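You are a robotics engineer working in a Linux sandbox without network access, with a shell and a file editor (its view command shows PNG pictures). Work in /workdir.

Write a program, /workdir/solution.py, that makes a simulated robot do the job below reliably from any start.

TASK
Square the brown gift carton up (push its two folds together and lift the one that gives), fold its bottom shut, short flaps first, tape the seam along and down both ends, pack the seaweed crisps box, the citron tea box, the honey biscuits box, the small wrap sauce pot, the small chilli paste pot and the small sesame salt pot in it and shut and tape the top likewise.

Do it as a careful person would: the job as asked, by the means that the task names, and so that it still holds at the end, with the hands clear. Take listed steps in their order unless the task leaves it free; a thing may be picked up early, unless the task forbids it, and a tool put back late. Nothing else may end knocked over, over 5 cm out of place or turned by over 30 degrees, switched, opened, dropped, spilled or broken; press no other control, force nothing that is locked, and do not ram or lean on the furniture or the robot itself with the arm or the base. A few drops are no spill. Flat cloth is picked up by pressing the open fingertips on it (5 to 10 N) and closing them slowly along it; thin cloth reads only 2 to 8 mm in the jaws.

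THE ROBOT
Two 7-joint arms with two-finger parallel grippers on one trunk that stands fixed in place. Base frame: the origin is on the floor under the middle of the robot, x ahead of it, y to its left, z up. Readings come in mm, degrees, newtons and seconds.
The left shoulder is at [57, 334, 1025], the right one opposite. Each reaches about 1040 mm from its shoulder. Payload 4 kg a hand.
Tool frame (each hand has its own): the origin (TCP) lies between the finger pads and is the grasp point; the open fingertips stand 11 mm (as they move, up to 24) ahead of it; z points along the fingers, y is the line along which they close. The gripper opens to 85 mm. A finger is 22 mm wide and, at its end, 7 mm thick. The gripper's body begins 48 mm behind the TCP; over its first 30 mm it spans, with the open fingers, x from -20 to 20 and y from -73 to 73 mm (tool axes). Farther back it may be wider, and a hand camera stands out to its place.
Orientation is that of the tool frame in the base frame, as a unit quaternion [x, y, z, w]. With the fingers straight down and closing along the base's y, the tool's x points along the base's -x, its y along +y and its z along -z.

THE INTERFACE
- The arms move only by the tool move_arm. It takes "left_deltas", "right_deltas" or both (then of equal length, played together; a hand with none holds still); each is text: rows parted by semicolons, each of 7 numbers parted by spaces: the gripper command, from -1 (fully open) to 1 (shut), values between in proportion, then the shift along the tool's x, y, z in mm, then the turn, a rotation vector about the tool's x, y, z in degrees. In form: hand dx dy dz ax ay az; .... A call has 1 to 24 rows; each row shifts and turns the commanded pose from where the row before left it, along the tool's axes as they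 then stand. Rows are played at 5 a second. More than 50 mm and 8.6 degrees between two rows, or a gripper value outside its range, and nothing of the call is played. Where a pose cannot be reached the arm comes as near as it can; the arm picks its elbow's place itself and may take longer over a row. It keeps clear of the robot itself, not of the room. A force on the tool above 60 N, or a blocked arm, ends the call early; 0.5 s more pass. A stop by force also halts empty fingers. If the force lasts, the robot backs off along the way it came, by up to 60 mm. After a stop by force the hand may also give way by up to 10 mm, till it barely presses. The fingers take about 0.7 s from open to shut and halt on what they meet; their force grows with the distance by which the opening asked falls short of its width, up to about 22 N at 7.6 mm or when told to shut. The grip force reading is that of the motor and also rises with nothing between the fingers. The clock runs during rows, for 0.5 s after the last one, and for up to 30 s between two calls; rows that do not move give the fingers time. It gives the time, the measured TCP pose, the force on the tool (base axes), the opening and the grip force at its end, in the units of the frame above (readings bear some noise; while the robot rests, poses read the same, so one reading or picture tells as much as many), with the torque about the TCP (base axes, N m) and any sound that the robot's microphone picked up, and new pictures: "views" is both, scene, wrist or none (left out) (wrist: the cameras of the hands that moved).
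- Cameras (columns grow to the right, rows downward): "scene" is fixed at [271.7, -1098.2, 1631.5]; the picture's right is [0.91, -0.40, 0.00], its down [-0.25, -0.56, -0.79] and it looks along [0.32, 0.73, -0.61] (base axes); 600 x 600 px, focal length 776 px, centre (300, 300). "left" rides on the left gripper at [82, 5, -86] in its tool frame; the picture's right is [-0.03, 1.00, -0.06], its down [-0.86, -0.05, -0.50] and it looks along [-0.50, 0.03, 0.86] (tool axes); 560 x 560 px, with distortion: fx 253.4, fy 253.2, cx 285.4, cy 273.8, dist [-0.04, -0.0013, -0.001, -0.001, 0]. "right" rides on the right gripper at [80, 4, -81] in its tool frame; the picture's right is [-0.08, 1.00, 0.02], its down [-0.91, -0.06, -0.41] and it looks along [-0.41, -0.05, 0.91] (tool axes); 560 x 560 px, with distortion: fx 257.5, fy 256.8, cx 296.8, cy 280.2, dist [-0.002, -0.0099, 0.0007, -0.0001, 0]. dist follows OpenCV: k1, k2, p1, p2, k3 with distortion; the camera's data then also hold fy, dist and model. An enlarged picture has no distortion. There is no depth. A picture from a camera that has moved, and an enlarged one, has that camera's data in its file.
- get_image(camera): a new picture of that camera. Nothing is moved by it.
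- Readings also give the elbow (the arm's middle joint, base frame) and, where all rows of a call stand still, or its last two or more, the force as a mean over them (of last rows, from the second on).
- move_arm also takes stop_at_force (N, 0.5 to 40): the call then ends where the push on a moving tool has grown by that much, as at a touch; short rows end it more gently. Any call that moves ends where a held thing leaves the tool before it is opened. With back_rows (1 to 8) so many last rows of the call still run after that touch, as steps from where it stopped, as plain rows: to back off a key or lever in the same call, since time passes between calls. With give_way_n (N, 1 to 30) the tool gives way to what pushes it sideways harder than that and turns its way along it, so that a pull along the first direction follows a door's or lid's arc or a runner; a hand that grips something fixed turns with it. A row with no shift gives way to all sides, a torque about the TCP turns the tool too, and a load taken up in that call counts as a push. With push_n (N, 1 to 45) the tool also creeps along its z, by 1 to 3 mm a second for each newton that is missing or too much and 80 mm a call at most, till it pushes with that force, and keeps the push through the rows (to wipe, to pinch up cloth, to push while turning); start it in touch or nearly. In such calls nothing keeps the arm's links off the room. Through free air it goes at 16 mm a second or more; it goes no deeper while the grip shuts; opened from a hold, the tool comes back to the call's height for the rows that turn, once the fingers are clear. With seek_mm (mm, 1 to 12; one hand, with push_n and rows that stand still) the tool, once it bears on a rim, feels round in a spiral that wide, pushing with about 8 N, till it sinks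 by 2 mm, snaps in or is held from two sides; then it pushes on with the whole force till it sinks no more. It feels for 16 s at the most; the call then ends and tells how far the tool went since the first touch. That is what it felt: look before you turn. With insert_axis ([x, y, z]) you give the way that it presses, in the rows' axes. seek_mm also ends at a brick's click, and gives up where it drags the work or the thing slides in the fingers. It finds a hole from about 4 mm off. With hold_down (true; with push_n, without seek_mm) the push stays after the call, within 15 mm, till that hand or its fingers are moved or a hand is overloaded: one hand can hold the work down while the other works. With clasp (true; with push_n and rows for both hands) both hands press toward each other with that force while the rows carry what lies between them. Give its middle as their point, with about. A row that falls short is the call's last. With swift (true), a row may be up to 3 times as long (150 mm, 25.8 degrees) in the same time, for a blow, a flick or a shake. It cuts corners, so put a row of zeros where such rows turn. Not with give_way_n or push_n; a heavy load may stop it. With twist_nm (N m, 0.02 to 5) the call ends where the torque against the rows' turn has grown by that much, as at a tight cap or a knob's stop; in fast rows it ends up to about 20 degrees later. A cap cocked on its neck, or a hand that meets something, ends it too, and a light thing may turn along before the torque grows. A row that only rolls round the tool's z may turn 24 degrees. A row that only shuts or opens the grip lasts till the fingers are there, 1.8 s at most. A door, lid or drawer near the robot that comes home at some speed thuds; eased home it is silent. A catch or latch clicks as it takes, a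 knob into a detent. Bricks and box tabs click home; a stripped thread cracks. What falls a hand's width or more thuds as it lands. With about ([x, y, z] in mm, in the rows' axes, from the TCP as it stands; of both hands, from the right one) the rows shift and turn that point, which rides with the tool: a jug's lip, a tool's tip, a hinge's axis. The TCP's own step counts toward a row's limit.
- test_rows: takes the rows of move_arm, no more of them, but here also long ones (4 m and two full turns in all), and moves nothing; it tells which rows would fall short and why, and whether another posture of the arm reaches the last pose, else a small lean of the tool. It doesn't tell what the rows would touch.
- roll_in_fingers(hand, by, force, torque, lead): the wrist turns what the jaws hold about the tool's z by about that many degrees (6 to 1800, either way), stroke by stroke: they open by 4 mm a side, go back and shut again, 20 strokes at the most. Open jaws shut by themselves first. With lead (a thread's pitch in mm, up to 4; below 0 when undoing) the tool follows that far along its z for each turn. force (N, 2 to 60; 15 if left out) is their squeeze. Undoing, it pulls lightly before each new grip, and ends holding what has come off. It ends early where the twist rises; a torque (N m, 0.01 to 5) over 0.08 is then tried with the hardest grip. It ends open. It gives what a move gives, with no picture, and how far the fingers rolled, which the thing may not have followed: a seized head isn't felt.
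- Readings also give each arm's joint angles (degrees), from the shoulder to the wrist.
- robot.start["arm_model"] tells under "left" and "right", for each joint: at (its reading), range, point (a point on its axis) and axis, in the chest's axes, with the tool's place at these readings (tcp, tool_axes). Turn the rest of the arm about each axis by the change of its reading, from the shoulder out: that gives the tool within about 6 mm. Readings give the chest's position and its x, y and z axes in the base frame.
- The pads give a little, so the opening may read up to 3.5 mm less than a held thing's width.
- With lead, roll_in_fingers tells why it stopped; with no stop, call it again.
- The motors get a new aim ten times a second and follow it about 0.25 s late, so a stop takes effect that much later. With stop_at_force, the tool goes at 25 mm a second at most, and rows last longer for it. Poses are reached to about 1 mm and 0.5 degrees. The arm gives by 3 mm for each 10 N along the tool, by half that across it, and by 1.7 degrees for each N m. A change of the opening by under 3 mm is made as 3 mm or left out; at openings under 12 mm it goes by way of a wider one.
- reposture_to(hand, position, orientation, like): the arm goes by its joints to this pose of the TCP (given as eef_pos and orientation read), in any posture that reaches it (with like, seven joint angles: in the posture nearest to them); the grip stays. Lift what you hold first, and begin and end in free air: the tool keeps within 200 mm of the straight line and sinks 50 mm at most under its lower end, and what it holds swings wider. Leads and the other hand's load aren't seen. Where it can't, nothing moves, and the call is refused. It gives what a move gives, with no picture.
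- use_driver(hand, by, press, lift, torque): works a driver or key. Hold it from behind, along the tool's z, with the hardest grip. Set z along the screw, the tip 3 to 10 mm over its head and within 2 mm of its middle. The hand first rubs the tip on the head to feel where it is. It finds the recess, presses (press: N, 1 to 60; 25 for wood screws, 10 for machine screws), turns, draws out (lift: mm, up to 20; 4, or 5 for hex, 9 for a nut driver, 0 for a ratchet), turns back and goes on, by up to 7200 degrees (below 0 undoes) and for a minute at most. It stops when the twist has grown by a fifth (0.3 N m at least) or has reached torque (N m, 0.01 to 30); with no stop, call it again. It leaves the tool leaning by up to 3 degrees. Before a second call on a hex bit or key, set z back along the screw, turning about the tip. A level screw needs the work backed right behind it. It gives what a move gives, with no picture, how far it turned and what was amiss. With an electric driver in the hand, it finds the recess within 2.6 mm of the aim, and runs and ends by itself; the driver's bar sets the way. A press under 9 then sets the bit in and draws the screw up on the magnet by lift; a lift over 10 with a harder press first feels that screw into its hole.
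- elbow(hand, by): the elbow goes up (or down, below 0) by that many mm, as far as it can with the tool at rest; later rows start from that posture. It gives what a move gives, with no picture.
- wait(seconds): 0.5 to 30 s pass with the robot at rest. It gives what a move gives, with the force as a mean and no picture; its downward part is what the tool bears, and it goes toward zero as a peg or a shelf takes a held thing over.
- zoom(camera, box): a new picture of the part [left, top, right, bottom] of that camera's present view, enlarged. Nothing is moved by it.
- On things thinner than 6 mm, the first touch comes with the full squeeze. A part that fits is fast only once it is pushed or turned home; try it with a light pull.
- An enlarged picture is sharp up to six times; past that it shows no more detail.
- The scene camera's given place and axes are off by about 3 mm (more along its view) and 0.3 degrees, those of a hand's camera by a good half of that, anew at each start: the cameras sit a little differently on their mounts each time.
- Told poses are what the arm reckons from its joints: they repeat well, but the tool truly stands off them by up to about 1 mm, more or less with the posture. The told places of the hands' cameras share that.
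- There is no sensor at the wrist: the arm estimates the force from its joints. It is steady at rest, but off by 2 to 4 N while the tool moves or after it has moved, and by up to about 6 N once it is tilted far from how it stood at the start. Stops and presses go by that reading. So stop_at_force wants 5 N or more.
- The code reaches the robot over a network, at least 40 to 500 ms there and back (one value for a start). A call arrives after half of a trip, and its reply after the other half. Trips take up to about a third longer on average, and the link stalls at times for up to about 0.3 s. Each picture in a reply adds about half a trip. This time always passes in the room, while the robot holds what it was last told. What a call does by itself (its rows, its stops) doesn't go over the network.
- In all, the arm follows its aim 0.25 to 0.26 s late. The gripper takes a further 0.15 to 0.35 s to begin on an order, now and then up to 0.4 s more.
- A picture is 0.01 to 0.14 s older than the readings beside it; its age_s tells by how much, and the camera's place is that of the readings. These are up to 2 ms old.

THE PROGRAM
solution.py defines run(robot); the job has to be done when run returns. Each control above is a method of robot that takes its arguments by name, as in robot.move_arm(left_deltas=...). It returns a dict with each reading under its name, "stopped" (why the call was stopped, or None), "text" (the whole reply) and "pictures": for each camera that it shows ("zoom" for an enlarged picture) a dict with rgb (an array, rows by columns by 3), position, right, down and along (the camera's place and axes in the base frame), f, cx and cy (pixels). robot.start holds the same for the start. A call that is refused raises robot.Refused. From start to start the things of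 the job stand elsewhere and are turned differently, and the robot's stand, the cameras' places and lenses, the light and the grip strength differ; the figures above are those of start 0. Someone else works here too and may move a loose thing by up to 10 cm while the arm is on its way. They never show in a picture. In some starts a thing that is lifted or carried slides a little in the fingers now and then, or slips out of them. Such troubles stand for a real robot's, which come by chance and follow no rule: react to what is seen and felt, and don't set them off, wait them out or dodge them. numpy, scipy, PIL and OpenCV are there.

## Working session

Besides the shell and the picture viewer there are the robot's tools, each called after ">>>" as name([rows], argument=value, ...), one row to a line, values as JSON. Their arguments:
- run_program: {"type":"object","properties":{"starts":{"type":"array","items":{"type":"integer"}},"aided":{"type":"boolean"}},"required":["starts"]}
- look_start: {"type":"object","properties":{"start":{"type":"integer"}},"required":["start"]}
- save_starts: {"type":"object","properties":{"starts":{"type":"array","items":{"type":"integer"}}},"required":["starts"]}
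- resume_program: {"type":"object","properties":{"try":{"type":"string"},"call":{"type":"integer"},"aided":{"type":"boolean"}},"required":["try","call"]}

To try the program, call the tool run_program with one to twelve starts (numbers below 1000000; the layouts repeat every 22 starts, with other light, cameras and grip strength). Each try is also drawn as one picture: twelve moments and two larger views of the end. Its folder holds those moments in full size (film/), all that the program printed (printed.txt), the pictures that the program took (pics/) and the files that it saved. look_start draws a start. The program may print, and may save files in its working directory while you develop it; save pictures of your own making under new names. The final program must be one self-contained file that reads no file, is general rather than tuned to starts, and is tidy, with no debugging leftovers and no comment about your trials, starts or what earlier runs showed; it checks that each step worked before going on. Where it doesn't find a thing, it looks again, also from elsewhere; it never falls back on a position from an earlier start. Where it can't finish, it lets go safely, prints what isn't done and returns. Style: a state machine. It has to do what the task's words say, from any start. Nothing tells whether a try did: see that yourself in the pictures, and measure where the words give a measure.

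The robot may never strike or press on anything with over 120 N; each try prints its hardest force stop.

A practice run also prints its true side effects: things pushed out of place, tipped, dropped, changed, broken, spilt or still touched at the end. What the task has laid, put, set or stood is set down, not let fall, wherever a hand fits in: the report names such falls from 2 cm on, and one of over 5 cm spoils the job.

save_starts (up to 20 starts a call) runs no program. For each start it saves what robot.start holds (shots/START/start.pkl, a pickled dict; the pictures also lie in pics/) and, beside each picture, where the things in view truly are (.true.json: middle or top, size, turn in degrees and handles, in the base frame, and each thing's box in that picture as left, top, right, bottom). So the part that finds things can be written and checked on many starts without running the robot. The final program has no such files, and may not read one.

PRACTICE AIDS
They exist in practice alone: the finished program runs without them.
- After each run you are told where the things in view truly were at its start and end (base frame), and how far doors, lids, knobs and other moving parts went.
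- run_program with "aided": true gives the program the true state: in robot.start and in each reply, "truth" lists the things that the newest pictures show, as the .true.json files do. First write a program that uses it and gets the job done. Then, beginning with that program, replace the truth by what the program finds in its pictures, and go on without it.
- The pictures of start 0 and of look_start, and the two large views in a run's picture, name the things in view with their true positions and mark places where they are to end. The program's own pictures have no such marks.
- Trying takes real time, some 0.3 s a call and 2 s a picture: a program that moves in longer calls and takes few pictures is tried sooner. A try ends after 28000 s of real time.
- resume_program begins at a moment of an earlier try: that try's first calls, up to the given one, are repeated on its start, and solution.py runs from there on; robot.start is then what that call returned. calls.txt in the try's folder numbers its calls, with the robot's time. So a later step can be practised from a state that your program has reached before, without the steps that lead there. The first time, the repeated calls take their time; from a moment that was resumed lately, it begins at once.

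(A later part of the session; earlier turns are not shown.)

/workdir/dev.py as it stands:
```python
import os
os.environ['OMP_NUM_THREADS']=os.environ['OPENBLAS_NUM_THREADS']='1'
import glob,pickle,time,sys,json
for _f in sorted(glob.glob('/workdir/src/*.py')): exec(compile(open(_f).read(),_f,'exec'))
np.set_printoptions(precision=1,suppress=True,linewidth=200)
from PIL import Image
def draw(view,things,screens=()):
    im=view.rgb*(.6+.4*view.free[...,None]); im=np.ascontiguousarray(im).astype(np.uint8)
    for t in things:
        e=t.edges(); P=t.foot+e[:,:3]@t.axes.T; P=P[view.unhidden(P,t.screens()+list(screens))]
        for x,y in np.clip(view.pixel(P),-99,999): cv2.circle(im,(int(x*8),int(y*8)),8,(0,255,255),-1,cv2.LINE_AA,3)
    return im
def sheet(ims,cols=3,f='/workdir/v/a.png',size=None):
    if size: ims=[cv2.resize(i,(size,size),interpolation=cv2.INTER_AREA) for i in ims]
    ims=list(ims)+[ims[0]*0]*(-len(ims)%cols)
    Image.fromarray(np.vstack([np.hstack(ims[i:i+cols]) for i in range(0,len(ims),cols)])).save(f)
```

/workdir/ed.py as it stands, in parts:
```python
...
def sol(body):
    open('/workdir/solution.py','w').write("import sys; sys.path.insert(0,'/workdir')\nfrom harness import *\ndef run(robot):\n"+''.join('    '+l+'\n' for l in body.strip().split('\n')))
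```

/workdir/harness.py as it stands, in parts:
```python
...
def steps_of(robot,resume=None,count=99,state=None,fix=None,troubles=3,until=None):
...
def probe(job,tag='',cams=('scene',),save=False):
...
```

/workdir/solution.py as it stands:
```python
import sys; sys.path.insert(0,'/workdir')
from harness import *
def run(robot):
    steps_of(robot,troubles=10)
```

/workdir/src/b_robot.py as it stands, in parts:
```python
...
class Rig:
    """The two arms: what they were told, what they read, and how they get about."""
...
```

```bash
cd /workdir && cat src/e_bench.py; cat runs/069_start73/log.txt | cut -c1-220 | head -80
```

```text
# ---------------------------------------------------------------- the bench

def places_round(thing, reach, step, yaws):
    """Rows of (x, y, z, yaw) round a thing."""
    span = steps(-reach, reach, step)
    return np.array(list(product(thing.foot[0] + span, thing.foot[1] + span, thing.foot[2:], yaws)))


def at_places(balls, places):
    return carried(np.array(balls, float), places[:, :3], Rotation.from_rotvec(np.radians(places[:, 3:]) * UP).as_matrix())


def moved(thing, foot, yaw):
    thing = deepcopy(thing)
    thing.foot, thing.yaw = np.array(foot, float), yaw
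    return thing


class Bench:
    """What stands on the table, and the ways of looking at it and reaching for it."""

    def __init__(self, robot):
        self.rig = Rig(robot)
        self.table = self.sign = self.tray = self.gun = self.carton = None
        self.guesses, self.goods, self.packed, self.held = [], [], 0, {}
        self.doubted = np.zeros(3)

    def things(self):
        things = [self.table, self.sign, self.tray, self.gun, self.carton] + self.goods
        return [thing for thing in things if thing and thing not in self.held.values()]

    def solids(self, *but):
        """All that a hand has to keep off; with the carton go its contents and the guesses at how it now stands."""
        more = [] if self.carton in but else [self.carton.slot(i) for i in range(self.packed)] + self.guesses
        return [solid for thing in self.things() + more if thing not in but for solid in thing.solids()]

    def inward(self, points):
        """How far the points lie inside the table's front edge."""
        return (points[..., :3] - self.table.foot) @ self.table.axes[:, 0]

    def strain(self, hand, wrists, places):
        """How far the worst of these places of the wrist lies outside an easy reach."""
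        wrists = at_places(np.column_stack([wrists, np.zeros(len(wrists))]), places)[..., :3]
        distance = norm(wrists - self.rig.arm[hand].shoulder)
        return np.abs(distance - np.clip(distance, 330, 680)).max(1)

    def homeward(self, hand, point, swing=0):
        return heading(yaw_of(self.rig.arm[hand].shoulder - point) + swing)

    def plan(self, hand, way, ranges, solids, **options):
        choice, merit = self.rig.best(hand, way, ranges, solids, **options)
        if merit < WORST_MERIT:
            raise Trouble('the %s hand has no room or reach for its work' % hand)
        return choice

    def reach(self, hand, poses, width=None, alone=True, others=None, then=None):
        """Bring the hand to the first of the poses; alone, the other hand makes way for it."""
        rig, other = self.rig, OTHER[hand]
        if alone and gap_to_balls(rig.swept(hand, poses), rig.balls(other)) < 70:
            self.park(other)
        if width is not None:
            rig.jaws(**{hand: width})
        rig.approach(hand, poses, self.solids(), others, then)

    def expect(self, hand, pose, complaint):
        if norm(self.rig.pose(hand)[0] - pose[0]) > 9:
            raise Trouble(complaint)

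    def park(self, hand):
        rest = self.rig.arm[hand].shoulder + (380, -190 * SIDE[hand], 60), leaning(-X, 15)
        self.rig.approach(hand, [rest, rest], self.solids())

    def withdraw(self, hand):
        """Draw the hand back from whatever it is near, the clearest way that the arm can go."""
        rig = self.rig
        position, axes = pose = rig.aim[hand] = rig.pose(hand)
        ways = unit([-axes[:, 2], UP - axes[:, 2], UP])
        balls = carried(rig.hand(hand), position + ways[:, None] * np.array([[0], [15], [40], [80], [130]]), axes)
        gaps = np.minimum(gap_to_solids(balls, self.solids()), gap_to_balls(balls, rig.balls(OTHER[hand])))
        if gaps[0, 0] < 25:
            ease = [rig.arm[hand].follow([pose, shifted(pose, 130 * way)], rig.posture(hand))[1][0] for way in ways]
            merit = np.minimum(gaps, 20).sum(1) + 0.5 * np.clip(ease, -20, 20)
            with suppress(Trouble):
                rig.shift(hand, 130 * ways[merit.argmax()], step=12)

    def gaze(self, hand, point, radius, swing=0, slants=(35, 25, 45, 12), alone=True):
        """Go and take a picture of what lies round the point."""
        def way(slant, more):
            toward = self.homeward(hand, point, swing + more)
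            axes = leaning(toward, slant + 14)
            return [(point + 380 * (UP * cosd(slant) + toward * sind(slant)) - axes @ EYE, axes)] * 2

        others = None if alone else self.rig.balls(OTHER[hand])
        choice = self.plan(hand, way, (slants, (0, 20, -20, 40, -40)), self.solids(), width=85, wanted=35, others=others)
        self.reach(hand, way(*choice), 85, alone)
        return self.rig.view(hand, point, radius)

    def screens(self, thing):
        """Solids that may hide the thing."""
        return self.carton.screens() if isinstance(thing, (Box, Pot, Gun)) else []

    def locate(self, guesses, hands=HANDS):
        """Look for a thing that may have been moved; of several guesses at it, gives the one that fits best."""
        views, first = [], guesses[0]
        for attempt, (reach, swing) in enumerate(((110, 15), (160, 45), (220, -25))):
            for hand, side in zip(hands[::-1], (1, -1)):
                views.append(self.gaze(hand, first.middle(), first.RADIUS + reach - 50, side * swing, alone=len(hands) > 1))
            found = deepcopy(guesses)
            for thing in found:
                thing.seek(views, reach, min(thing.SWING * (attempt + 1), 180), screens=self.screens(thing))
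                thing.refine(views)
            thing = max(found, key=lambda thing: thing.score + 0.03 * (thing is found[0]))
            if thing.score > thing.SURE:
                return thing
        raise Trouble('the %s is not to be found' % first.NAME)

    def confirm(self, thing, *hands, rise=False):
        """A last look from close by: corrects the thing's place, unless it has been moved.

        A poor view raises a doubt only once; it is overruled if the thing is then found in the same place.
        """
        views = [self.rig.view(hand, thing.middle(), thing.RADIUS) for hand in hands]
        seen = deepcopy(thing)
        seen.seek(views, thing.RADIUS / 2, min(thing.SWING, 12), rise, self.screens(thing))
        shift, spin = seen.foot - thing.foot, (seen.yaw - thing.yaw) * bool(thing.SWING)
        plain = seen.score > 0.27
        if seen.score < 0.6 * thing.SURE or norm(shift) > (12 if plain else 20) or abs(spin) > 8:
            if plain or norm(thing.foot - self.doubted) > 5:
                self.doubted = thing.foot
                raise Trouble('the %s is not where it was' % thing.NAME)
        trust = np.clip(25 * norm(shift) / thing.RADIUS, 0.4, 1) * plain
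        thing.foot, thing.yaw, self.doubted = thing.foot + trust * shift, thing.yaw + trust * spin, np.zeros(3)

    def find_carton(self):
        if isinstance(self.carton, Carton):
            self.carton.let_go()
        self.carton, self.guesses = self.locate(self.guesses + [self.carton]), []
        return self.carton

    def find_fallen_gun(self, centres):
        """Look round each of the centres from three sides, and then more closely at what has been found."""
        floor, sides = self.table.foot[2], ((-45, (35, 45, 25)), (0, (8, 18, 28, 55)), (45, (35, 45, 25)))
        for x, y, _ in centres:
            gun = FallenGun((x, y, floor), 0)
            with suppress(Trouble):
                for reach, order in ((320, sides), (180, sides[::-1])):
                    gun.search([self.gaze('right', gun.middle(), reach, *side) for side in order], reach, floor, self.rig.random)
                if gun.score > gun.SURE:
                    return gun
        raise Trouble('the tape gun is not to be found')

    def find_goods(self, views, kind, count, centre, reach, taken=()):
        """The best matches for goods of one kind, on the tray or beside it."""
        probe, found = kind(centre, 0), []
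        places = places_round(probe, reach, 5, np.unique(steps(-kind.SWING, kind.SWING, 10)))
        places[:, 2] = self.floor(places)
        scores = probe.rate(views, places, probe.BLUR)
        for _ in range(count + 5):
            for other in list(taken) + found:
                scores[norm(places[:, :2] - other.foot[:2]) < (40 if other.score > other.SURE else 12)] = -9
            place = places[scores.argmax()]
            found.append(kind(place[:3], place[3]))
            found[-1].settle(views, screens=self.screens(probe))
        return sorted((good for good in found if good.score > good.SURE), key=lambda good: -good.score)[:count]

    def find_all_goods(self, spots):
        """Look for the goods that are still to be packed: on the tray, round the given spots, then farther afield."""
        wanted = {Pot: max(3 - self.packed, 0), Box: min(6 - self.packed, 3)}
        around = [self.tray.foot + 150 * heading(yaw) for yaw in (-90, 0, 90)]
        self.goods = []
        for i, centre in enumerate([self.tray.foot, *spots, *around, self.tray.foot]):
            hand = 'left' if centre[1] > -200 else 'right'
            views = [self.gaze(hand, centre + 40 * UP, 190, 25 * (i % 3 - 1) * (i > 0), (20, 35, 50, 5))]
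            for kind, count in wanted.items():
                missing = count - sum(isinstance(good, kind) for good in self.goods)
                self.goods += self.find_goods(views, kind, missing, centre, 130, self.goods) if missing else []
            if len(self.goods) == sum(wanted.values()):
                return
        raise Trouble('not all goods are to be found')

    def floor(self, points):
        """The height at which a thing stands at each point."""
        on_tray = (np.abs((points[..., :3] - self.tray.foot) @ self.tray.axes)[..., :2] < (90, 125)).all(-1)
        return self.table.foot[2] + 4 * on_tray

    def take(self, hand, thing, width):
        """Grip the thing as firmly as it will bear; it then counts as part of the hand."""
        rig = self.rig
        if not (rig.nip(hand, width) if isinstance(thing, Box) else rig.squeeze(hand, width, 7 if isinstance(thing, Pot) else width)):
            rig.jaws(**{hand: min(85, max(width, rig.width(hand)) + 12)})
            raise Trouble('the %s is not properly between the fingers' % thing.NAME)
        position, axes = rig.aim[hand]
        self.held[hand] = thing
        rig.load[hand] = carried(thing.balls(), axes.T @ (thing.foot - position), axes.T @ thing.axes)

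    def release(self, hand, width):
        self.rig.jaws(**{hand: width})
        self.rig.load[hand] = NO_BALLS
        self.held.pop(hand, None)


0 SURVEY t=0 real=0
  survey ble 0.53 ard 0.44 ray 0.43 gun 0.37 ton 0.38 pot 0.74 pot 0.57 pot 0.54 box 0.66 box 0.63 box 0.60
12 MAKE_ROOM t=28 real=39
   18 confirm flat carton [628.9 -463.6 740.2] -76.1 s=0.45 err [-0.4 -1. -0.8]
26 INSPECT t=55 real=75
   32 locate flat carton [621.4 -464.8 740.2] -85.6 s=0.52 err [0.8 -1. -0.8]
32 MAKE_ROOM t=66 real=89
32 OPEN_UP t=66 real=91
   39 confirm flat carton [622.1 -464.1 739.4] -85.2 s=0.29 err [1.5 -0.3 -1.6]
52 INSPECT t=120 real=179
   59 locate carton [619.2 -433.6 739.] -85.4 s=0.45 r=-5 n=-3 c=24 err [1.2 -2.1 -2.4] lw=24
59 SQUARE_UP t=137 real=200
   65 confirm carton [619.2 -431.3 739.] -84.7 s=0.37 r=-5 n=-3 c=24 err [1.2 0.2 -2.4] rw=24
75 INSPECT t=188 real=265
   83 locate carton [600. -322.6 739.] -52.8 s=0.31 l=-3 r=-6 c=9 err [-4.5 -3.6 1.9] lw=6.1
83 SQUARE_UP t=206 real=291
FAILED 87 Trouble('the left hand has no room or reach for its work') square_up:211 plan:67 plan:53
87 !SQUARE_UP t=224 real=307
87 INSPECT t=224 real=307
   92 locate carton [605.3 -320.1 739.] -51.2 s=0.46 r=-4 n=7 c=6 err [0.8 -1.1 -1.9] lw=6.1
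92 SQUARE_UP t=233 real=316
FAILED 94 Trouble('the left hand has no room or reach for its work') square_up:211 plan:67 plan:53
94 !SQUARE_UP t=242 real=324
94 INSPECT t=242 real=324
   99 locate carton [605.5 -320.2 739.] -51.2 s=0.47 n=7 c=6 err [1. -1.2 -1.9] lw=6.1
99 SQUARE_UP t=251 real=336
FAILED 101 Trouble('the left hand has no room or reach for its work') square_up:211 plan:67 plan:53
101 !SQUARE_UP t=259 real=344
101 INSPECT t=259 real=344
   106 locate carton [605.3 -320.4 739.] -51.2 s=0.47 n=7 c=6 err [0.8 -1.4 -1.9] lw=6.1
106 SQUARE_UP t=268 real=353
FAILED 108 Trouble('the left hand has no room or reach for its work') square_up:211 plan:67 plan:53
108 !SQUARE_UP t=276 real=362
108 INSPECT t=276 real=362
   113 locate carton [605.3 -320.4 739.] -51.3 s=0.47 n=7 c=6 err [0.8 -1.4 -1.9] lw=6.1
113 SQUARE_UP t=285 real=372
FAILED 115 Trouble('the left hand has no room or reach for its work') square_up:211 plan:67 plan:53
115 !SQUARE_UP t=294 real=380
115 !SQUARE_UP t=294 real=380
```

```bash
cd /workdir && ls runs/069_start73 | head -80; sed -n 1,200p runs/069_start73/moves.txt | cut -c1-220 | awk '$1>=58 && $1<=84'; sed -n 58,85p runs/069_start73/calls.txt | cut -c1-200
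```

```text
calls.txt
ck_000.pkl
ck_012.pkl
ck_026.pkl
ck_032.pkl
ck_052.pkl
ck_059.pkl
ck_075.pkl
ck_083.pkl
ck_087.pkl
ck_092.pkl
ck_094.pkl
ck_099.pkl
ck_101.pkl
ck_106.pkl
ck_108.pkl
ck_113.pkl
ck_115.pkl
film
film.png
log.txt
moves.txt
o_012_survey.jpg
o_018_confirm.jpg
o_032_locate.jpg
o_039_confirm.jpg
o_059_locate.jpg
o_065_confirm.jpg
o_083_locate.jpg
o_092_locate.jpg
o_099_locate.jpg
o_106_locate.jpg
o_113_locate.jpg
pics
printed.txt
solution.py
v_012_survey.pkl
v_018_confirm.pkl
v_032_locate.pkl
v_039_confirm.pkl
v_059_locate.pkl
v_065_confirm.pkl
v_083_locate.pkl
v_092_locate.pkl
v_099_locate.pkl
v_106_locate.pkl
v_113_locate.pkl
58 repo inspect:62 l p[ 547.3 -231.3  970.4] lag F[ 1.3 -0.8  0.4] w84.8/0.0 q[ 28  42 -21  84 -34  15  60] 
59 zoom inspect:62 
60 move square_up:209 r p[ 428.7 -513.9  971.1] lag[-0.3  0.2  0.3] F[1.9 0.3 1.4] w0.0/24.4 q[-106   33  -63  123  -35   32  105] 
61 repo square_up:209 r p[ 634.7 -644.5  903.5] lag F[0.5 0.  0. ] w0.0/24.5 q[-48  55 -16  54 -15  71 -46] 
62 move square_up:212 l p[ 547.2 -232.   970.4] lag[ 0.1 -0.1 -0.4] F[ 0.4 -1.1 -0.4] w0.0/25.8 q[ 28  42 -21  84 -34  15  60] 
63 repo square_up:212 l p[ 411.2 -347.   822.6] lag F[-0.6 -0.8  1.5] w0.0/26.1 q[ 68  58 -12  82 -77 -37 -34] 
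64 zoom square_up:213 
65 zoom square_up:213 
66 move square_up:214 l p[ 485.6 -398.7  771.1] lag[ 0.5 -0.1  0.1] F[-0.6 -1.7  0.9] w0.0/26.1 q[ 64  71 -12  62 -84 -32 -19] 
67 move square_up:215 l p[ 485.6 -398.5  765.8] lag[0.5 0.1 0.7] F[ 0.1 -1.2  0.3] w0.0/25.8 q[ 64  71 -12  62 -83 -32 -20] 
68 move square_up:215 l p[ 485.8 -399.   763.7] lag[ 0.7 -0.4  3.9] F[-0.6 -0.2  3.6] w0.0/25.2 q[ 64  71 -12  61 -83 -32 -20] 
69 move square_up:215 l p[ 485.8 -399.   763.7] lag[ 0.7 -0.4  6. ] F[-1.2  0.6  5.5] w0.0/25.7 q[ 64  71 -11  62 -82 -32 -21] 
70 move square_up:218 r p[ 616.7 -425.1  895.9] lag[-0.1  0.  -0.5] F[ 0.  -0.2  0.3] w0.0/24.7 q[-36  39 -20  90 -20  45 -54] 
71 move square_up:218 r p[ 612.8 -378.1  862.5] lag[ 0.  -0.3 -0.5] F[1.5 1.2 0.2] w0.0/25.0 q[-32  40 -20  96 -21  36 -55] 
72 move square_up:219 r p[ 615.  -405.7  886.1] lag[-0.2  0.5 -0.3] F[ 0.2  0.1 -0.4] w0.0/24.7 q[-35  39 -21  92 -20  41 -55] 
73 move square_up:219 r p[ 612.7 -376.4  860.6] lag[ 0.1 -0.4 -0.5] F[-0.6 -0.7  0.3] w0.0/24.8 q[-32  40 -21  96 -21  35 -55] 
74 move square_up:220 r p[ 627.2 -546.6  973.9] lag[-0.1  0.2 -0.4] F[ 0.8 -0.3 -0.5] w0.0/24.6 q[-43  42 -17  67 -17  68 -52] 
75 move square_up:221 l p[ 411.7 -346.4  823. ] lag[ 0.2  0.5 -0. ] F[ 0.  -2.5 -0.5] w0.0/25.4 q[ 68  58 -10  82 -78 -36 -33] 
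76 move inspect:62 r p[ 627.2 -546.6  973.9] lag[-0.1  0.2 -0.4] F[ 0.6  0.6 -0.2] w84.8/0.1 q[-43  42 -17  67 -17  68 -52] 
77 repo inspect:62 r p[ 531.4 -508.6 1054.5] lag F[1.3 0.  0.6] w84.8/0.0 q[-49   5 -34 118  38  16 -42] 
78 repo inspect:62 r p[ 434.  -472.3 1018.3] lag F[ 1.8 -0.3  0.4] w84.8/0.1 q[-37  12  24 121 119 -68 -52] 
79 zoom inspect:62 
80 move inspect:62 l p[ 411.7 -346.9  823.5] lag[ 0.2 -0.   0.5] F[ 0.3 -1.8 -0.5] w85.0/0.0 q[ 68  58 -10  82 -78 -36 -33] 
81 repo inspect:62 l p[ 405.  -302.9  955.2] lag F[ 0.2 -0.6  0.3] w85.0/0.0 q[ 46  39 -21  99 -28 -13   1] 
82 repo inspect:62 l p[ 534.7 -172.4 1018.5] lag F[-0.6 -0.5  0. ] w85.0/0.0 q[ 14  35 -36  91  -7  15  36] 
83 zoom inspect:62 
84 move square_up:209 r p[ 434.2 -472.2 1018.3] lag[ 0.  -0.3  0.3] F[ 0.2 -0.2  0.5] w0.0/23.1 q[-37  12  24 121 119 -68 -52] 
58 137.0 s reposture_to
59 137.1 s zoom
60 142.8 s move_arm
61 151.3 s reposture_to
62 153.2 s move_arm
63 158.8 s reposture_to
64 158.9 s zoom
65 159.1 s zoom
66 162.0 s move_arm
67 163.0 s move_arm
68 164.0 s move_arm
69 164.8 s move_arm
70 170.2 s move_arm
71 172.6 s move_arm
72 178.0 s move_arm
73 181.2 s move_arm
74 185.4 s move_arm
75 187.8 s move_arm
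76 189.5 s move_arm
77 193.2 s reposture_to
78 198.3 s reposture_to
79 198.4 s zoom
80 200.4 s move_arm
81 203.9 s reposture_to
82 206.4 s reposture_to
83 206.5 s zoom
84 214.1 s move_arm
85 219.5 s reposture_to
```

```bash
cd /workdir && cat harness.py; cat os.py; cat sh1.py; cat bs.sh
```

```text
# dev harness: logging, overlays, checkpoints
from dev import *
import dev,traceback
T0=time.time(); N=[0]; TRUTH={}; FRESH=[]; SPENT=Counter()
def log(*a): print(re.sub(r'(?<=\[) +| +(?=\])|(?<=\S ) +','',' '.join(map(str,a))),file=open('log.txt','a'))
_call=Rig.call
def call(s,name,**k):
    t=time.time()
    try: r=_call(s,name,**k)
    except s.robot.Refused as e: log('   REFUSED',name,k.get('hand'),str(e)[:200]); N[0]-=1; raise
    finally: N[0]+=1; SPENT[name]+=time.time()-t
    line=[f'{x.name}:{x.lineno}' for x in traceback.extract_stack() if 'f_job' in x.filename or 'solution' in x.filename][-1:]
    heard=[l for l in r['text'].split('\n') if l.startswith('heard')]
    hs=[h for h in HANDS if h+'_deltas' in k or k.get('hand')==h]
    print(N[0],name[:4],*line,*[f"{h[0]} p{s.pose(h)[0]} lag{s.lag(h) if name=='move_arm' else ''} F{s.force(h)} w{s.width(h):.1f}/{s.reading[h+'_gripper_force']} q{np.degrees(s.posture(h)).round().astype(int)}" for h in hs],*heard,r.get('stopped') or '',file=open('moves.txt','a'))
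    if heard: log('  ',N[0],*line,*heard)
    if r.get('truth') and name=='zoom':
        FRESH[:]=[t['name'].replace('brown gift ','') for t in r['truth']]; TRUTH.update(zip(FRESH,r['truth']))
    return r
Rig.call=call
_vi=View.__init__
def vi(s,p,b): _vi(s,p,b); s.raw=(p,b); s.n=N[0]
View.__init__=vi
def angles(): return ' '.join(''.join(w[0] for w in k.split()[1:3])+'=%g'%TRUTH[k]['now'] for k in sorted(FRESH,key=lambda k:k.split()[:0:-1]) if abs(TRUTH[k].get('now',0))>1.5 and 'back wall' not in k)
def error(t):
    if not FRESH: return ''
    if isinstance(t,Carton):
        for a,b in(('carton left wall','carton right wall'),('carton','carton back wall')):
            if a in FRESH and b in FRESH: return 'err %s '%(t.middle()-(np.array(TRUTH[a]['centre'])+TRUTH[b]['centre'])/2)+angles()
        return angles()
    if isinstance(t,FlatCarton) and 'carton' in FRESH: C=TRUTH['carton']; return 'err %s'%(t.foot-C['centre']-80*heading(C['yaw'])+2*UP)
    C=[TRUTH[k] for k in FRESH if k.endswith(t.NAME) and 'goal' not in k]
    if C: C=min(C,key=lambda c:norm(t.foot-c['centre'])); return 'err %s %.0f'%(t.foot-[*C['centre'][:2],C['foot_top_z'][0]],(t.yaw-C['yaw']+90)%180-90)
    return ''
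VIEWS=[]; _view=Rig.view
def view(s,*a,**k): VIEWS.append(_view(s,*a,**k)); return VIEWS[-1]
Rig.view=view
def keep(tag,things,before=None):
    if VIEWS:
        sheet([draw(v,things) for v in VIEWS],len(VIEWS),'o_%03d_%s.jpg'%(N[0],tag))
        pickle.dump(([v.raw for v in VIEWS],things,before,{k:TRUTH[k] for k in FRESH}),open('v_%03d_%s.pkl'%(N[0],tag),'wb'))
    VIEWS.clear()
def say(tag,t): log('  ',N[0],tag,t.NAME,t.foot,'%.1f'%t.yaw,'s=%.2f'%t.score,*['%s=%.0f'%(k[0],v) for k,v in t.angle.items() if abs(v)>1.5],error(t))
LAST=[None]; _seek=Thing.seek
def seek(s,*a,**k): LAST[0]=s; return _seek(s,*a,**k)
Thing.seek=seek
def wrap(name):
    f=getattr(Bench,name)
    def g(s,t,*a,**k):
        VIEWS.clear(); before=deepcopy(t); r=None
        try: r=f(s,t,*a,**k); return r
        finally: o=r if isinstance(r,Thing) else LAST[0]; say(name,o); keep(name,[o],before)
    setattr(Bench,name,g)
wrap('locate'); wrap('confirm')
_se=FallenGun.search
def se(s,views,*a):
    before=deepcopy(s); r=_se(s,views,*a); T=TRUTH.get('red tape gun') if 'red tape gun' in FRESH else None
    log('  ',N[0],'search %.2f'%s.score,s.at(-94,-16.5,29),Rotation.from_matrix(s.axes).as_euler('ZYX',degrees=True),T and (T['handles'],T['yaw'],T.get('tilt')))
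    VIEWS[:]=views; keep('search',[s],(before,a[:2])); return r
FallenGun.search=se
_ip=Job.is_packed
def ip(s,v):
    r=_ip(s,v); say('packed %s'%r,LAST[0]); VIEWS[:]=[v]; keep('packed',[LAST[0]]); return r
Job.is_packed=ip
_plan=Bench.plan
def plan(s,hand,way,*a,**k):
    c=_plan(s,hand,way,*a,**k)
    if '_gun' in way.__qualname__: log('   plan',c)
    return c
Bench.plan=plan
def restore(robot,folder,n):
    job,state=pickle.load(open(f'/workdir/runs/{folder}/ck_{n:03d}.pkl','rb')); job.rig.robot=robot; N[0]=n; return job,state
def checkpoint(job,state):
    robot,job.rig.robot=job.rig.robot,None; pickle.dump((job,state),open('ck_%03d.pkl'%N[0],'wb')); job.rig.robot=robot
    log(N[0],state.upper(),'t=%.0f real=%.0f'%(job.rig.reading['time'],time.time()-T0))
def steps_of(robot,resume=None,count=99,state=None,fix=None,troubles=3,until=None):
    job,st=restore(robot,*resume) if resume else (Job(robot),'survey'); state=state or st
    if fix: fix(job)
    failed=state.startswith('!'); state=state.strip('!'); visits=Counter()
    while state and count and state!=until:
        checkpoint(job,'!'*failed+state); count-=1; was=state; visits[state,job.taped,job.packed]+=1
        if visits[state,job.taped,job.packed]>(20 if state=='inspect' else 10): break
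        try: state,failed=job.recover(state) if failed else getattr(job,state)(),False
        except Exception as e:
            log('FAILED',N[0],repr(e)[:150],*[f'{x.name}:{x.lineno}' for x in traceback.extract_tb(e.__traceback__)][1:]); failed=True; troubles-=1
            if not troubles or 'gun is not to be' in str(e) or not isinstance(e,(Trouble,robot.Refused)): break
        finally:
            if was=='survey':
                log('  survey',*['%s %.2f'%(t.NAME[-3:],t.score)+(' '+error(t) if error(t) and max(map(abs,map(float,re.findall(r'-?[\d.]+',error(t))[:3])))>3 else '') for t in job.things()])
            keep(was,job.things())
    checkpoint(job,'!'*failed+(state or 'end'))
    return job
def probe(job,tag='',cams=('scene',),save=False):
    rig=job.rig; seen={}
    for c in cams:
        r=rig.call('get_image',camera=c); seen.update({t['name'].replace('brown gift ',''):t for t in r['truth']})
        if save: Image.fromarray(r['pictures'][c]['rgb']).save('p_%03d_%s.jpg'%(N[0],c))
    FRESH[:]=list(seen); TRUTH.update(seen); C=job.carton; A=C.axes
    at=''
    for k in('carton','carton back wall'):
        if k in seen: at+=' %s'%((np.array(seen[k]['centre'])-C.foot)@A)+(' y%.0f'%(seen[k]['yaw']-C.yaw) if k=='carton' else '')
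    log('  P',N[0],tag,angles(),at,*[f"{h[0]} lag{rig.lag(h)@A} F{rig.force(h)@A}" for h in HANDS])
def stepwise(job,cams=('scene',),every=3):
    """every listed pose becomes a call of its own, followed by a probe"""
    mv=Rig.move
    def move(s,paths,**k):
        n=len(list(paths.values())[0])
        for i in range(0,n,every):
            r=mv(s,{h:list(p)[i:i+every] for h,p in paths.items()},**k)
            if max(norm(s.lag(h)) for h in HANDS)>1.6: probe(job,[x.lineno for x in traceback.extract_stack() if 'f_job' in x.filename][-1],cams)
        return r
    Rig.move=move
def gunshot(job,tag=''):
    rig=job.rig; v=rig.view('right'); VIEWS.pop(); p,A=rig.pose('right'); g,G=job.grip; R=A@G.T; o=p-R@g; t=TRUTH.get('red tape gun')
    c,h=[(np.array(x)-o)@R for x in (t['centre'],t['handles'][0])]
    pickle.dump((v.raw,(p,A),job.grip,c,h),open('g_%03d.pkl'%N[0],'wb'))
    log('  G',N[0],tag,c,h,'th%.1f'%np.degrees(np.arctan2(h[2]-c[2],c[0]-h[0])),rig.reading['right_gripper_force'])
_sg=Gun.seen_grip
def sg(v,pose,grip):
    try: return _sg(v,pose,grip)
    finally:
        t=TRUTH.get('red tape gun'); th=''; c=h=None
        if t: R=pose[1]@grip[1].T; c,h=[(np.array(x)-pose[0])@R+grip[0] for x in (t['centre'],t['handles'][0])]; th='true %s %.1f'%(c,np.degrees(np.arctan2(h[2]-c[2],c[0]-h[0])))
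        pickle.dump((v.raw,pose,grip,c,h),open('g_%03d.pkl'%N[0],'wb')); log('  ',N[0],'grip',Gun.note[0],'s=%.2f'%Gun.note[1],th)
Gun.seen_grip=staticmethod(sg)

def dropping(robot,plan):
    """dev only: let go of the gun part way through the given carries; plan maps (state,taped) to a count"""
    rnd=np.random.default_rng(int(abs(robot.start['right_eef_pos'][0])*10)); tr=Rig.travel; plan=Counter(plan)
    def travel(s,hand,way,pose):
        fr=sys._getframe(3); key=fr.f_code.co_name,getattr(fr.f_locals.get('self'),'taped',0)
        if hand=='right' and len(s.load[hand]) and plan[key]>0:
            plan[key]-=1; way=way[:max(2,int(len(way)*rnd.uniform(.1,.95)))]; p,R=s.arm[hand].forward(way[-1])[:2]
            tr(s,hand,way,(p[0],R[0])); s.load[hand]=NO_BALLS; s.jaws(right=60); s.call('wait',seconds=1.5); log('DROPPED',N[0],p[0])
            raise Trouble('dropped')
        return tr(s,hand,way,pose)
    Rig.travel=travel
from dev import *
ims=[]
for f in sys.argv[2:]:
    im=np.array(Image.open(f).convert('RGB')); n=im.shape[1]//im.shape[0]; ims+=np.split(im[:,:n*im.shape[0]],n,1)
c=int(sys.argv[1]); sheet(ims,c,size=min(500,1400//c))
from dev import *
import sys
ims=[]
for f in sys.argv[1:]:
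    raws,things,before,truth=pickle.load(open(f,'rb'))
    print(f,len(raws),{k:v for k,v in truth.items() if 'gun' in k})
    ims+=[r[0]['rgb'] for r in raws]
sheet(ims,4,size=400)
#!/bin/bash
# only the failures of a run
for d in /workdir/runs/${1}*; do echo -n "== $(basename $d) "; awk '/^[0-9]+ /{s=$1":"tolower($2); t=$3" "$4; if($2~/BRING|DRAW|PRESS|FETCH/) printf "%s ",s} /^FAILED/{printf "\n  %s\n",substr($0,1,200)} / grip /{printf "(%s) ",$NF} /heard/&&!/rip|snap/{printf "[%s] ",$0} END{print s,t}' $d/log.txt; done
```

```bash
cd /workdir && ./py os.py 4 runs/069_start73/o_059_locate.jpg runs/069_start73/o_065_confirm.jpg runs/069_start73/o_083_locate.jpg runs/069_start73/o_092_locate.jpg; grep -h "square_up:21[5-9]" runs/069_start66/moves.txt | cut -c1-150
```

```text
68 move square_up:215 l p[ 578.2 -249.7  761.5] lag[-0.1  0.2  0.4] F[ 2.   1.1 -1. ] w0.0/25.8 q[  86   78   54   72  -17   15 -145] 
69 move square_up:215 l p[ 578.3 -250.   758.2] lag[-0.  -0.1  2.7] F[1.1 2.5 1.8] w0.0/24.9 q[  86   78   54   72  -17   14 -145] 
70 move square_up:215 l p[ 578.5 -250.4  758.2] lag[ 0.2 -0.5  6. ] F[0.2 3.5 5.4] w0.0/25.8 q[  86   78   54   72  -17   14 -145] 
71 move square_up:218 r p[ 709.8 -283.   892.7] lag[-0.7 -0.3  0.4] F[-0.7 -0.8 -0.1] w0.0/26.0 q[  1  42  12  82 -41  45 -63] 
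72 move square_up:218 r p[ 711.7 -238.3  862.7] lag[-0.3 -3.1  3.8] F[-1.9 -3.7  5.5] w0.0/25.9 q[  6  44  10  84 -43  39 -64] 
73 move square_up:219 r p[ 710.9 -263.   882.1] lag[-0.2  0.7 -0.2] F[-0.5 -0.4  0.1] w0.0/26.2 q[  4  43  12  82 -42  43 -63] 
74 move square_up:219 r p[ 712.2 -237.3  862.7] lag[ 0.2 -3.8  5.7] F[-3.6 -5.8  8.7] w0.0/26.4 q[  6  44  11  84 -44  39 -64] 
```

View /workdir/v/a.png

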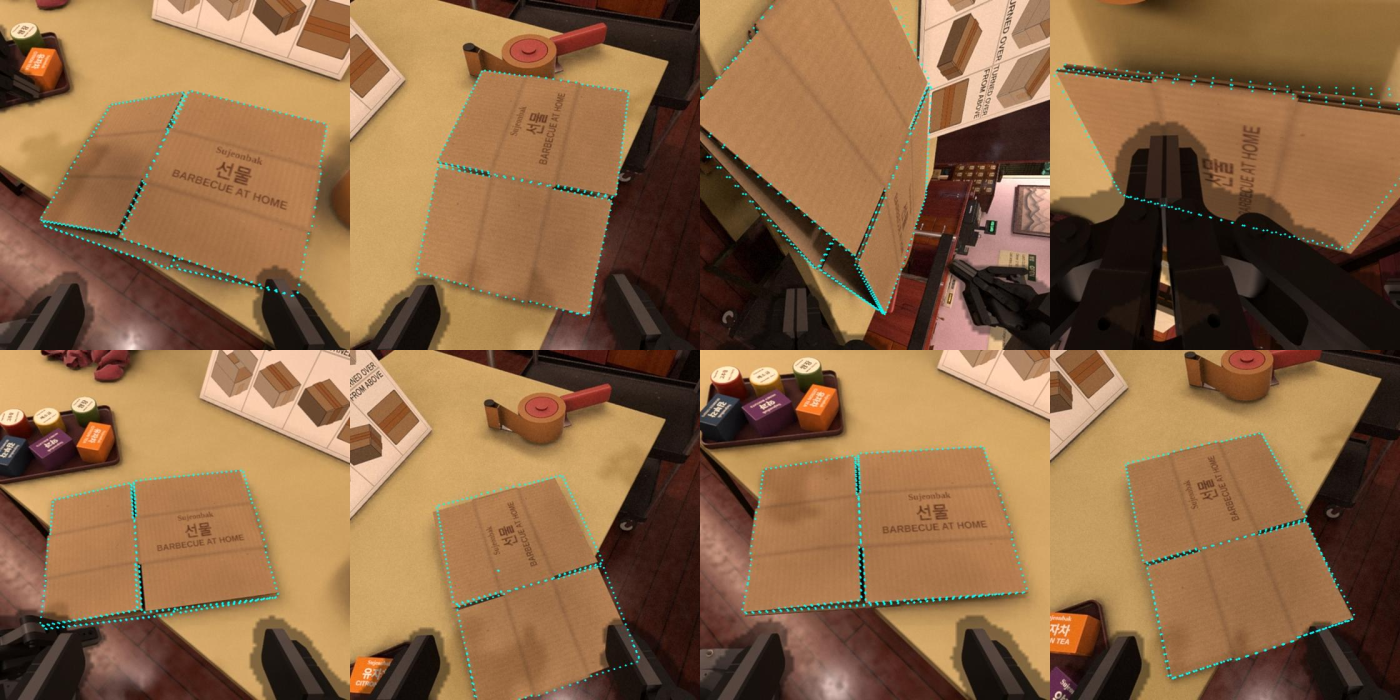

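```bash
cd /workdir && cat ed.py; cat > /tmp/s.py <<'EOF'
from ed import *
sol('''
def fix(job):
    mv=Rig.move
    def move(s,paths,**k):
        n=len(list(paths.values())[0])
        for i in range(0,n,2):
            r=mv(s,{h:list(p)[i:i+2] for h,p in paths.items()},**k)
            probe(job,[x.lineno for x in traceback.extract_stack() if 'f_job' in x.filename][-1],('scene',),save=True)
            if N[0]>100: raise KeyError
        return r
    Rig.move=move
steps_of(robot,resume=('069_start73',59),fix=fix,count=1)
''')
EOF
./py /tmp/s.py; cat solution.py
```

```text
def sub(p,a,b,n=1):
    p='/workdir/'+({'a':'src/a_base.py','b':'src/b_robot.py','c':'src/c_sight.py','d':'src/d_things.py','e':'src/e_bench.py','f':'src/f_job.py'}.get(p,p)); s=open(p).read()
    assert s.count(a)==n,(s.count(a),a); open(p,'w').write(s.replace(a,b))
def cut(p,a,z,b):
    """replace from a up to (not including) z"""
    p='/workdir/'+({'a':'src/a_base.py','b':'src/b_robot.py','c':'src/c_sight.py','d':'src/d_things.py','e':'src/e_bench.py','f':'src/f_job.py'}.get(p,p)); s=open(p).read()
    assert s.count(a)==1,(s.count(a),a); i=s.index(a); j=s.index(z,i+1) if z else len(s); open(p,'w').write(s[:i]+b+s[j:])
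def sol(body):
    open('/workdir/solution.py','w').write("import sys; sys.path.insert(0,'/workdir')\nfrom harness import *\ndef run(robot):\n"+''.join('    '+l+'\n' for l in body.strip().split('\n')))
import sys; sys.path.insert(0,'/workdir')
from harness import *
def run(robot):
    def fix(job):
        mv=Rig.move
        def move(s,paths,**k):
            n=len(list(paths.values())[0])
            for i in range(0,n,2):
                r=mv(s,{h:list(p)[i:i+2] for h,p in paths.items()},**k)
                probe(job,[x.lineno for x in traceback.extract_stack() if 'f_job' in x.filename][-1],('scene',),save=True)
                if N[0]>100: raise KeyError
            return r
        Rig.move=move
    steps_of(robot,resume=('069_start73',59),fix=fix,count=1)
```

>>> resume_program(try="069_start73", call=59, aided=true)

```text
start 73: the program ran to its end; ended at 194 s after 42 calls; force stops 0; side effects: none; picture: runs/070_start73/film.png
truly, at the start (base frame, mm): brown gift carton middle [610.0, -385.0, 743.0], turned -76.0 degrees; seaweed crisps box middle [621.0, 26.0, 763.0], turned -165.0 degrees; brown gift carton inside top [571.0, -394.0, 824.0], turned -76.0 degrees; citron tea box middle [737.0, -97.0, 763.0], turned -163.0 degrees; honey biscuits box middle [678.0, -36.0, 763.0], turned 167.0 degrees; small wrap sauce pot middle [800.0, -20.0, 763.0], turned 4.0 degrees; small chilli paste pot middle [694.0, 86.0, 763.0], turned 31.0 degrees; small sesame salt pot middle [732.0, 24.0, 763.0], turned -8.0 degrees; brown gift carton left bottom flap middle [524.0, -380.0, 749.0], turned to 0.0 degrees (shut 90.0, open 0.0); brown gift carton left wall middle [604.0, -360.0, 749.0], turned to 2.0 degrees (shut 90.0, open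 0.0); brown gift carton front bottom flap middle [526.0, -405.0, 743.0], turned to 0.0 degrees (shut 90.0, open 0.0); brown gift carton left top flap middle [684.0, -341.0, 749.0], turned to 0.0 degrees (shut 90.0, open 0.0); brown gift carton front top flap middle [694.0, -364.0, 743.0], turned to 0.0 degrees (shut 90.0, open 0.0); brown gift carton back bottom flap middle [563.0, -560.0, 752.0], turned to 0.0 degrees (shut 90.0, open 0.0); brown gift carton back wall middle [647.0, -540.0, 752.0], turned to 178.0 degrees (shut 90.0, open 0.0); brown gift carton back top flap middle [731.0, -520.0, 752.0], turned to 0.0 degrees (shut 90.0, open 0.0)
truly, at the end (base frame, mm): brown gift carton middle [362.0, -84.0, 28.0], turned 118.0 degrees; seaweed crisps box middle [621.0, 26.0, 763.0], turned -165.0 degrees; brown gift carton inside top [412.0, -57.0, 99.0], turned 118.0 degrees; citron tea box middle [737.0, -97.0, 763.0], turned -163.0 degrees; honey biscuits box middle [678.0, -36.0, 763.0], turned 167.0 degrees; small wrap sauce pot middle [800.0, -20.0, 763.0], turned 4.0 degrees; small chilli paste pot middle [694.0, 86.0, 763.0], turned 31.0 degrees; small sesame salt pot middle [732.0, 24.0, 763.0], turned -8.0 degrees; red tape gun middle [685.0, -734.0, 770.0], turned 41.0 degrees; goods tray middle [710.0, -5.0, 747.0], turned 43.0 degrees
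truly, parts that move: brown gift carton left bottom flap turns from 90 (shut) to 0 (open) degrees: 0 at the start, 0 to 10.3 on the way, 2.3 at the end; brown gift carton left wall turns from 90 (shut) to 0 (open) degrees: 2 at the start, 2 to 73 on the way, 2 at the end; brown gift carton front bottom flap turns from 90 (shut) to 0 (open) degrees: 0 at the start, -9.3 to 0 on the way, -2 at the end; brown gift carton left top flap turns from 90 (shut) to 0 (open) degrees: 0 at the start, 0 to 0 on the way, 0 at the end; brown gift carton front top flap turns from 90 (shut) to 0 (open) degrees: 0 at the start, 0 to 0 on the way, 0 at the end; brown gift carton back bottom flap turns from 90 (shut) to 0 (open) degrees: 0 at the start, -6.7 to 0 on the way, -3.5 at the end; brown gift carton back wall turns from 90 (shut) to 0 (open) degrees: 178 at the start, 107 to 178 on the way, 178 at the end; brown gift carton back top flap turns from 90 (shut) to 0 (open) degrees: 0 at the start, 0 to 0 on the way, 0 at the end
```

```bash
cd /workdir && cat runs/070*/log.txt | cut -c1-220; ls runs/070*/p_*
```

```text
59 SQUARE_UP t=137 real=113
  P 61 209 lw=24 [-75. -1.2 4.] y-1 [70.5 -0.9 73.] l lag[-0.1 0.1 -0.5] F[1. 0.5 0.3] r lag[-0.2 -0.4 0.5] F[-0.1 1.9 1.5]
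  P 64 212 lw=24 [-75. -1.2 4.] y-1 [70.5 -0.9 73.] l lag[-0. 0.1 -0.5] F[1.1 0.1 -0.2] r lag[-0.1 0.2 0.1] F[-0.5 -0.2 -0.1]
   67 confirm carton [619. -431.2 739.] -84.6 s=0.37 r=-5 n=-3 c=24 err [1. 0.3 -2.4] rw=24
  P 69 214 lw=24 rw=24 [-74. -0.8 4.] y-1 [71.5 -1.3 73.] l lag[-0.3 0.2 -0.1] F[0.6 -0.5 1.6] r lag[-0. 0.1 0.2] F[-0.2 0.6 0.3]
  P 71 215 lw=22 rw=22 [-74. -0.8 4.] y-1 [74.5 -1.6 68.] l lag[-0.2 0.1 -0.2] F[0.9 -0.5 0.7] r lag[-0.1 0.1 0.1] F[-0.2 0.6 0.3]
  P 73 215 lw=21.5 rw=21.5 [-73.9 0.2 4.] y0 [75.5 -0.7 66.] l lag[0.6 0.8 4.9] F[-0.4 -1.7 6.1] r lag[-0.1 0.1 0.2] F[-0.2 0.6 0.3]
  P 75 215 lw=21.5 rw=21.5 [-73.9 0.2 4.] y0 [75.5 -0.7 66.] l lag[0.6 0.8 6.] F[-0.3 -1.8 6.5] r lag[-0.1 0.1 0.2] F[-0.3 0.5 0.3]
  P 77 218 lb=2.6 rw=21.6 [-78. -0.4 6.] y1 [70.7 0.8 71.] l lag[-0.3 0.3 5.9] F[-4.6 -2.9 6.7] r lag[6.5 1.1 1.7] F[8.3 4.9 0.2]
  P 79 218 fb=-5.6 lb=6.8 lw=20.5 rw=20.5 [-89.3 -3.5 23.] y3 [56.3 -3. 92.] l lag[0.4 -3.5 4.7] F[-5.9 -6.4 7.1] r lag[9.3 1.5 3.9] F[11.1 6.9 2.]
  P 81 218 fb=-7.5 lb=8.6 lw=19.1 rw=19.1 [-105. -11.2 33.] y7 [36.9 -6.4 109.] l lag[0.6 -7.5 3.4] F[-8.1 -9.2 7.6] r lag[10.6 3.2 6.1] F[14. 8.7 3.1]
  P 83 218 fb=-9.3 lb=10.3 rw=18.3 [-121.2 -23.8 37.] y12 [15.4 -11.5 122.] l lag[0.8 -13.3 0.7] F[-8.9 -15.4 4.7] r lag[12. 5.5 9.7] F[14.6 12.3 8.5]
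  P 85 218 bb=-6.7 fb=-3.8 lb=4.2 rw=6.2 [-155.1 -45. 40.] y16 [-17.1 -15.7 116.] l lag[-10.5 -10.3 -35.1] F[-4.5 -7.2 -5.5] r lag[4.7 3.2 5.1] F[6. 6.3 4.7]
  P 87 218 bb=-6.4 fb=-3.5 lb=3.7 lw=2.8 rw=2.8 [-171.8 -63.6 27.] y21 [-41.6 -20.7 111.] l lag[-15.8 -12.6 -51.1] F[-3.9 -6.8 -4.7] r lag[3.2 3.3 5.3] F[4.3 8.3 5.5]
  P 89 218 bb=-3.5 fb=-2 lb=2.3 lw=2 rw=2 [-183. -77.7 12.] y26 [-64.1 -25.7 105.] l lag[-18. -17.3 -59.8] F[-4.1 -10.1 -4.8] r lag[4.2 4.3 7.2] F[5.5 7. 7.2]
   90 move:9 heard: thud
  P 91 218 [-370.5 -226.1 -712.] y203 l lag[-11.3 -7. -36.1] F[-0.3 -4.1 -6.2] r lag[0.3 -0.6 -0.4] F[-0.9 0.5 -0.2]
  P 93 218 [-369.5 -226.2 -711.] y203 l lag[-11.3 -7. -36.1] F[-0.4 -4.2 -6.2] r lag[0. -0.3 -0.2] F[0.2 -1.3 -0.2]
  P 95 218 [-369.5 -226.2 -711.] y203 l lag[-11.3 -7. -36.1] F[-0.5 -4.3 -6.3] r lag[0.3 -0.5 -0.4] F[-0.4 0.2 0.8]
  P 97 218 [-369.5 -226.2 -711.] y203 l lag[-11.3 -7. -36.1] F[-0.6 -4.1 -6.3] r lag[0.5 -0.4 -0.4] F[-0.3 -0.1 1.]
  P 99 219 [-369.5 -226.2 -711.] y203 l lag[-11.3 -7. -36.1] F[-0.5 -4. -6.2] r lag[0.3 -0.4 -0.3] F[0.2 0.4 0.1]
  P 101 219 [-369.5 -226.2 -711.] y203 l lag[-11.3 -7. -36.1] F[-0.8 -4.2 -6.2] r lag[-0. -0.4 -0.5] F[-0.4 0.1 -1.3]
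FAILED 101 KeyError() square_up:219 go:199 move:11
101 !SQUARE_UP t=194 real=178
runs/070_start73/p_061_scene.jpg
runs/070_start73/p_064_scene.jpg
runs/070_start73/p_069_scene.jpg
runs/070_start73/p_071_scene.jpg
runs/070_start73/p_073_scene.jpg
runs/070_start73/p_075_scene.jpg
runs/070_start73/p_077_scene.jpg
runs/070_start73/p_079_scene.jpg
runs/070_start73/p_081_scene.jpg
runs/070_start73/p_083_scene.jpg
runs/070_start73/p_085_scene.jpg
runs/070_start73/p_087_scene.jpg
runs/070_start73/p_089_scene.jpg
runs/070_start73/p_091_scene.jpg
runs/070_start73/p_093_scene.jpg
runs/070_start73/p_095_scene.jpg
runs/070_start73/p_097_scene.jpg
runs/070_start73/p_099_scene.jpg
runs/070_start73/p_101_scene.jpg
```

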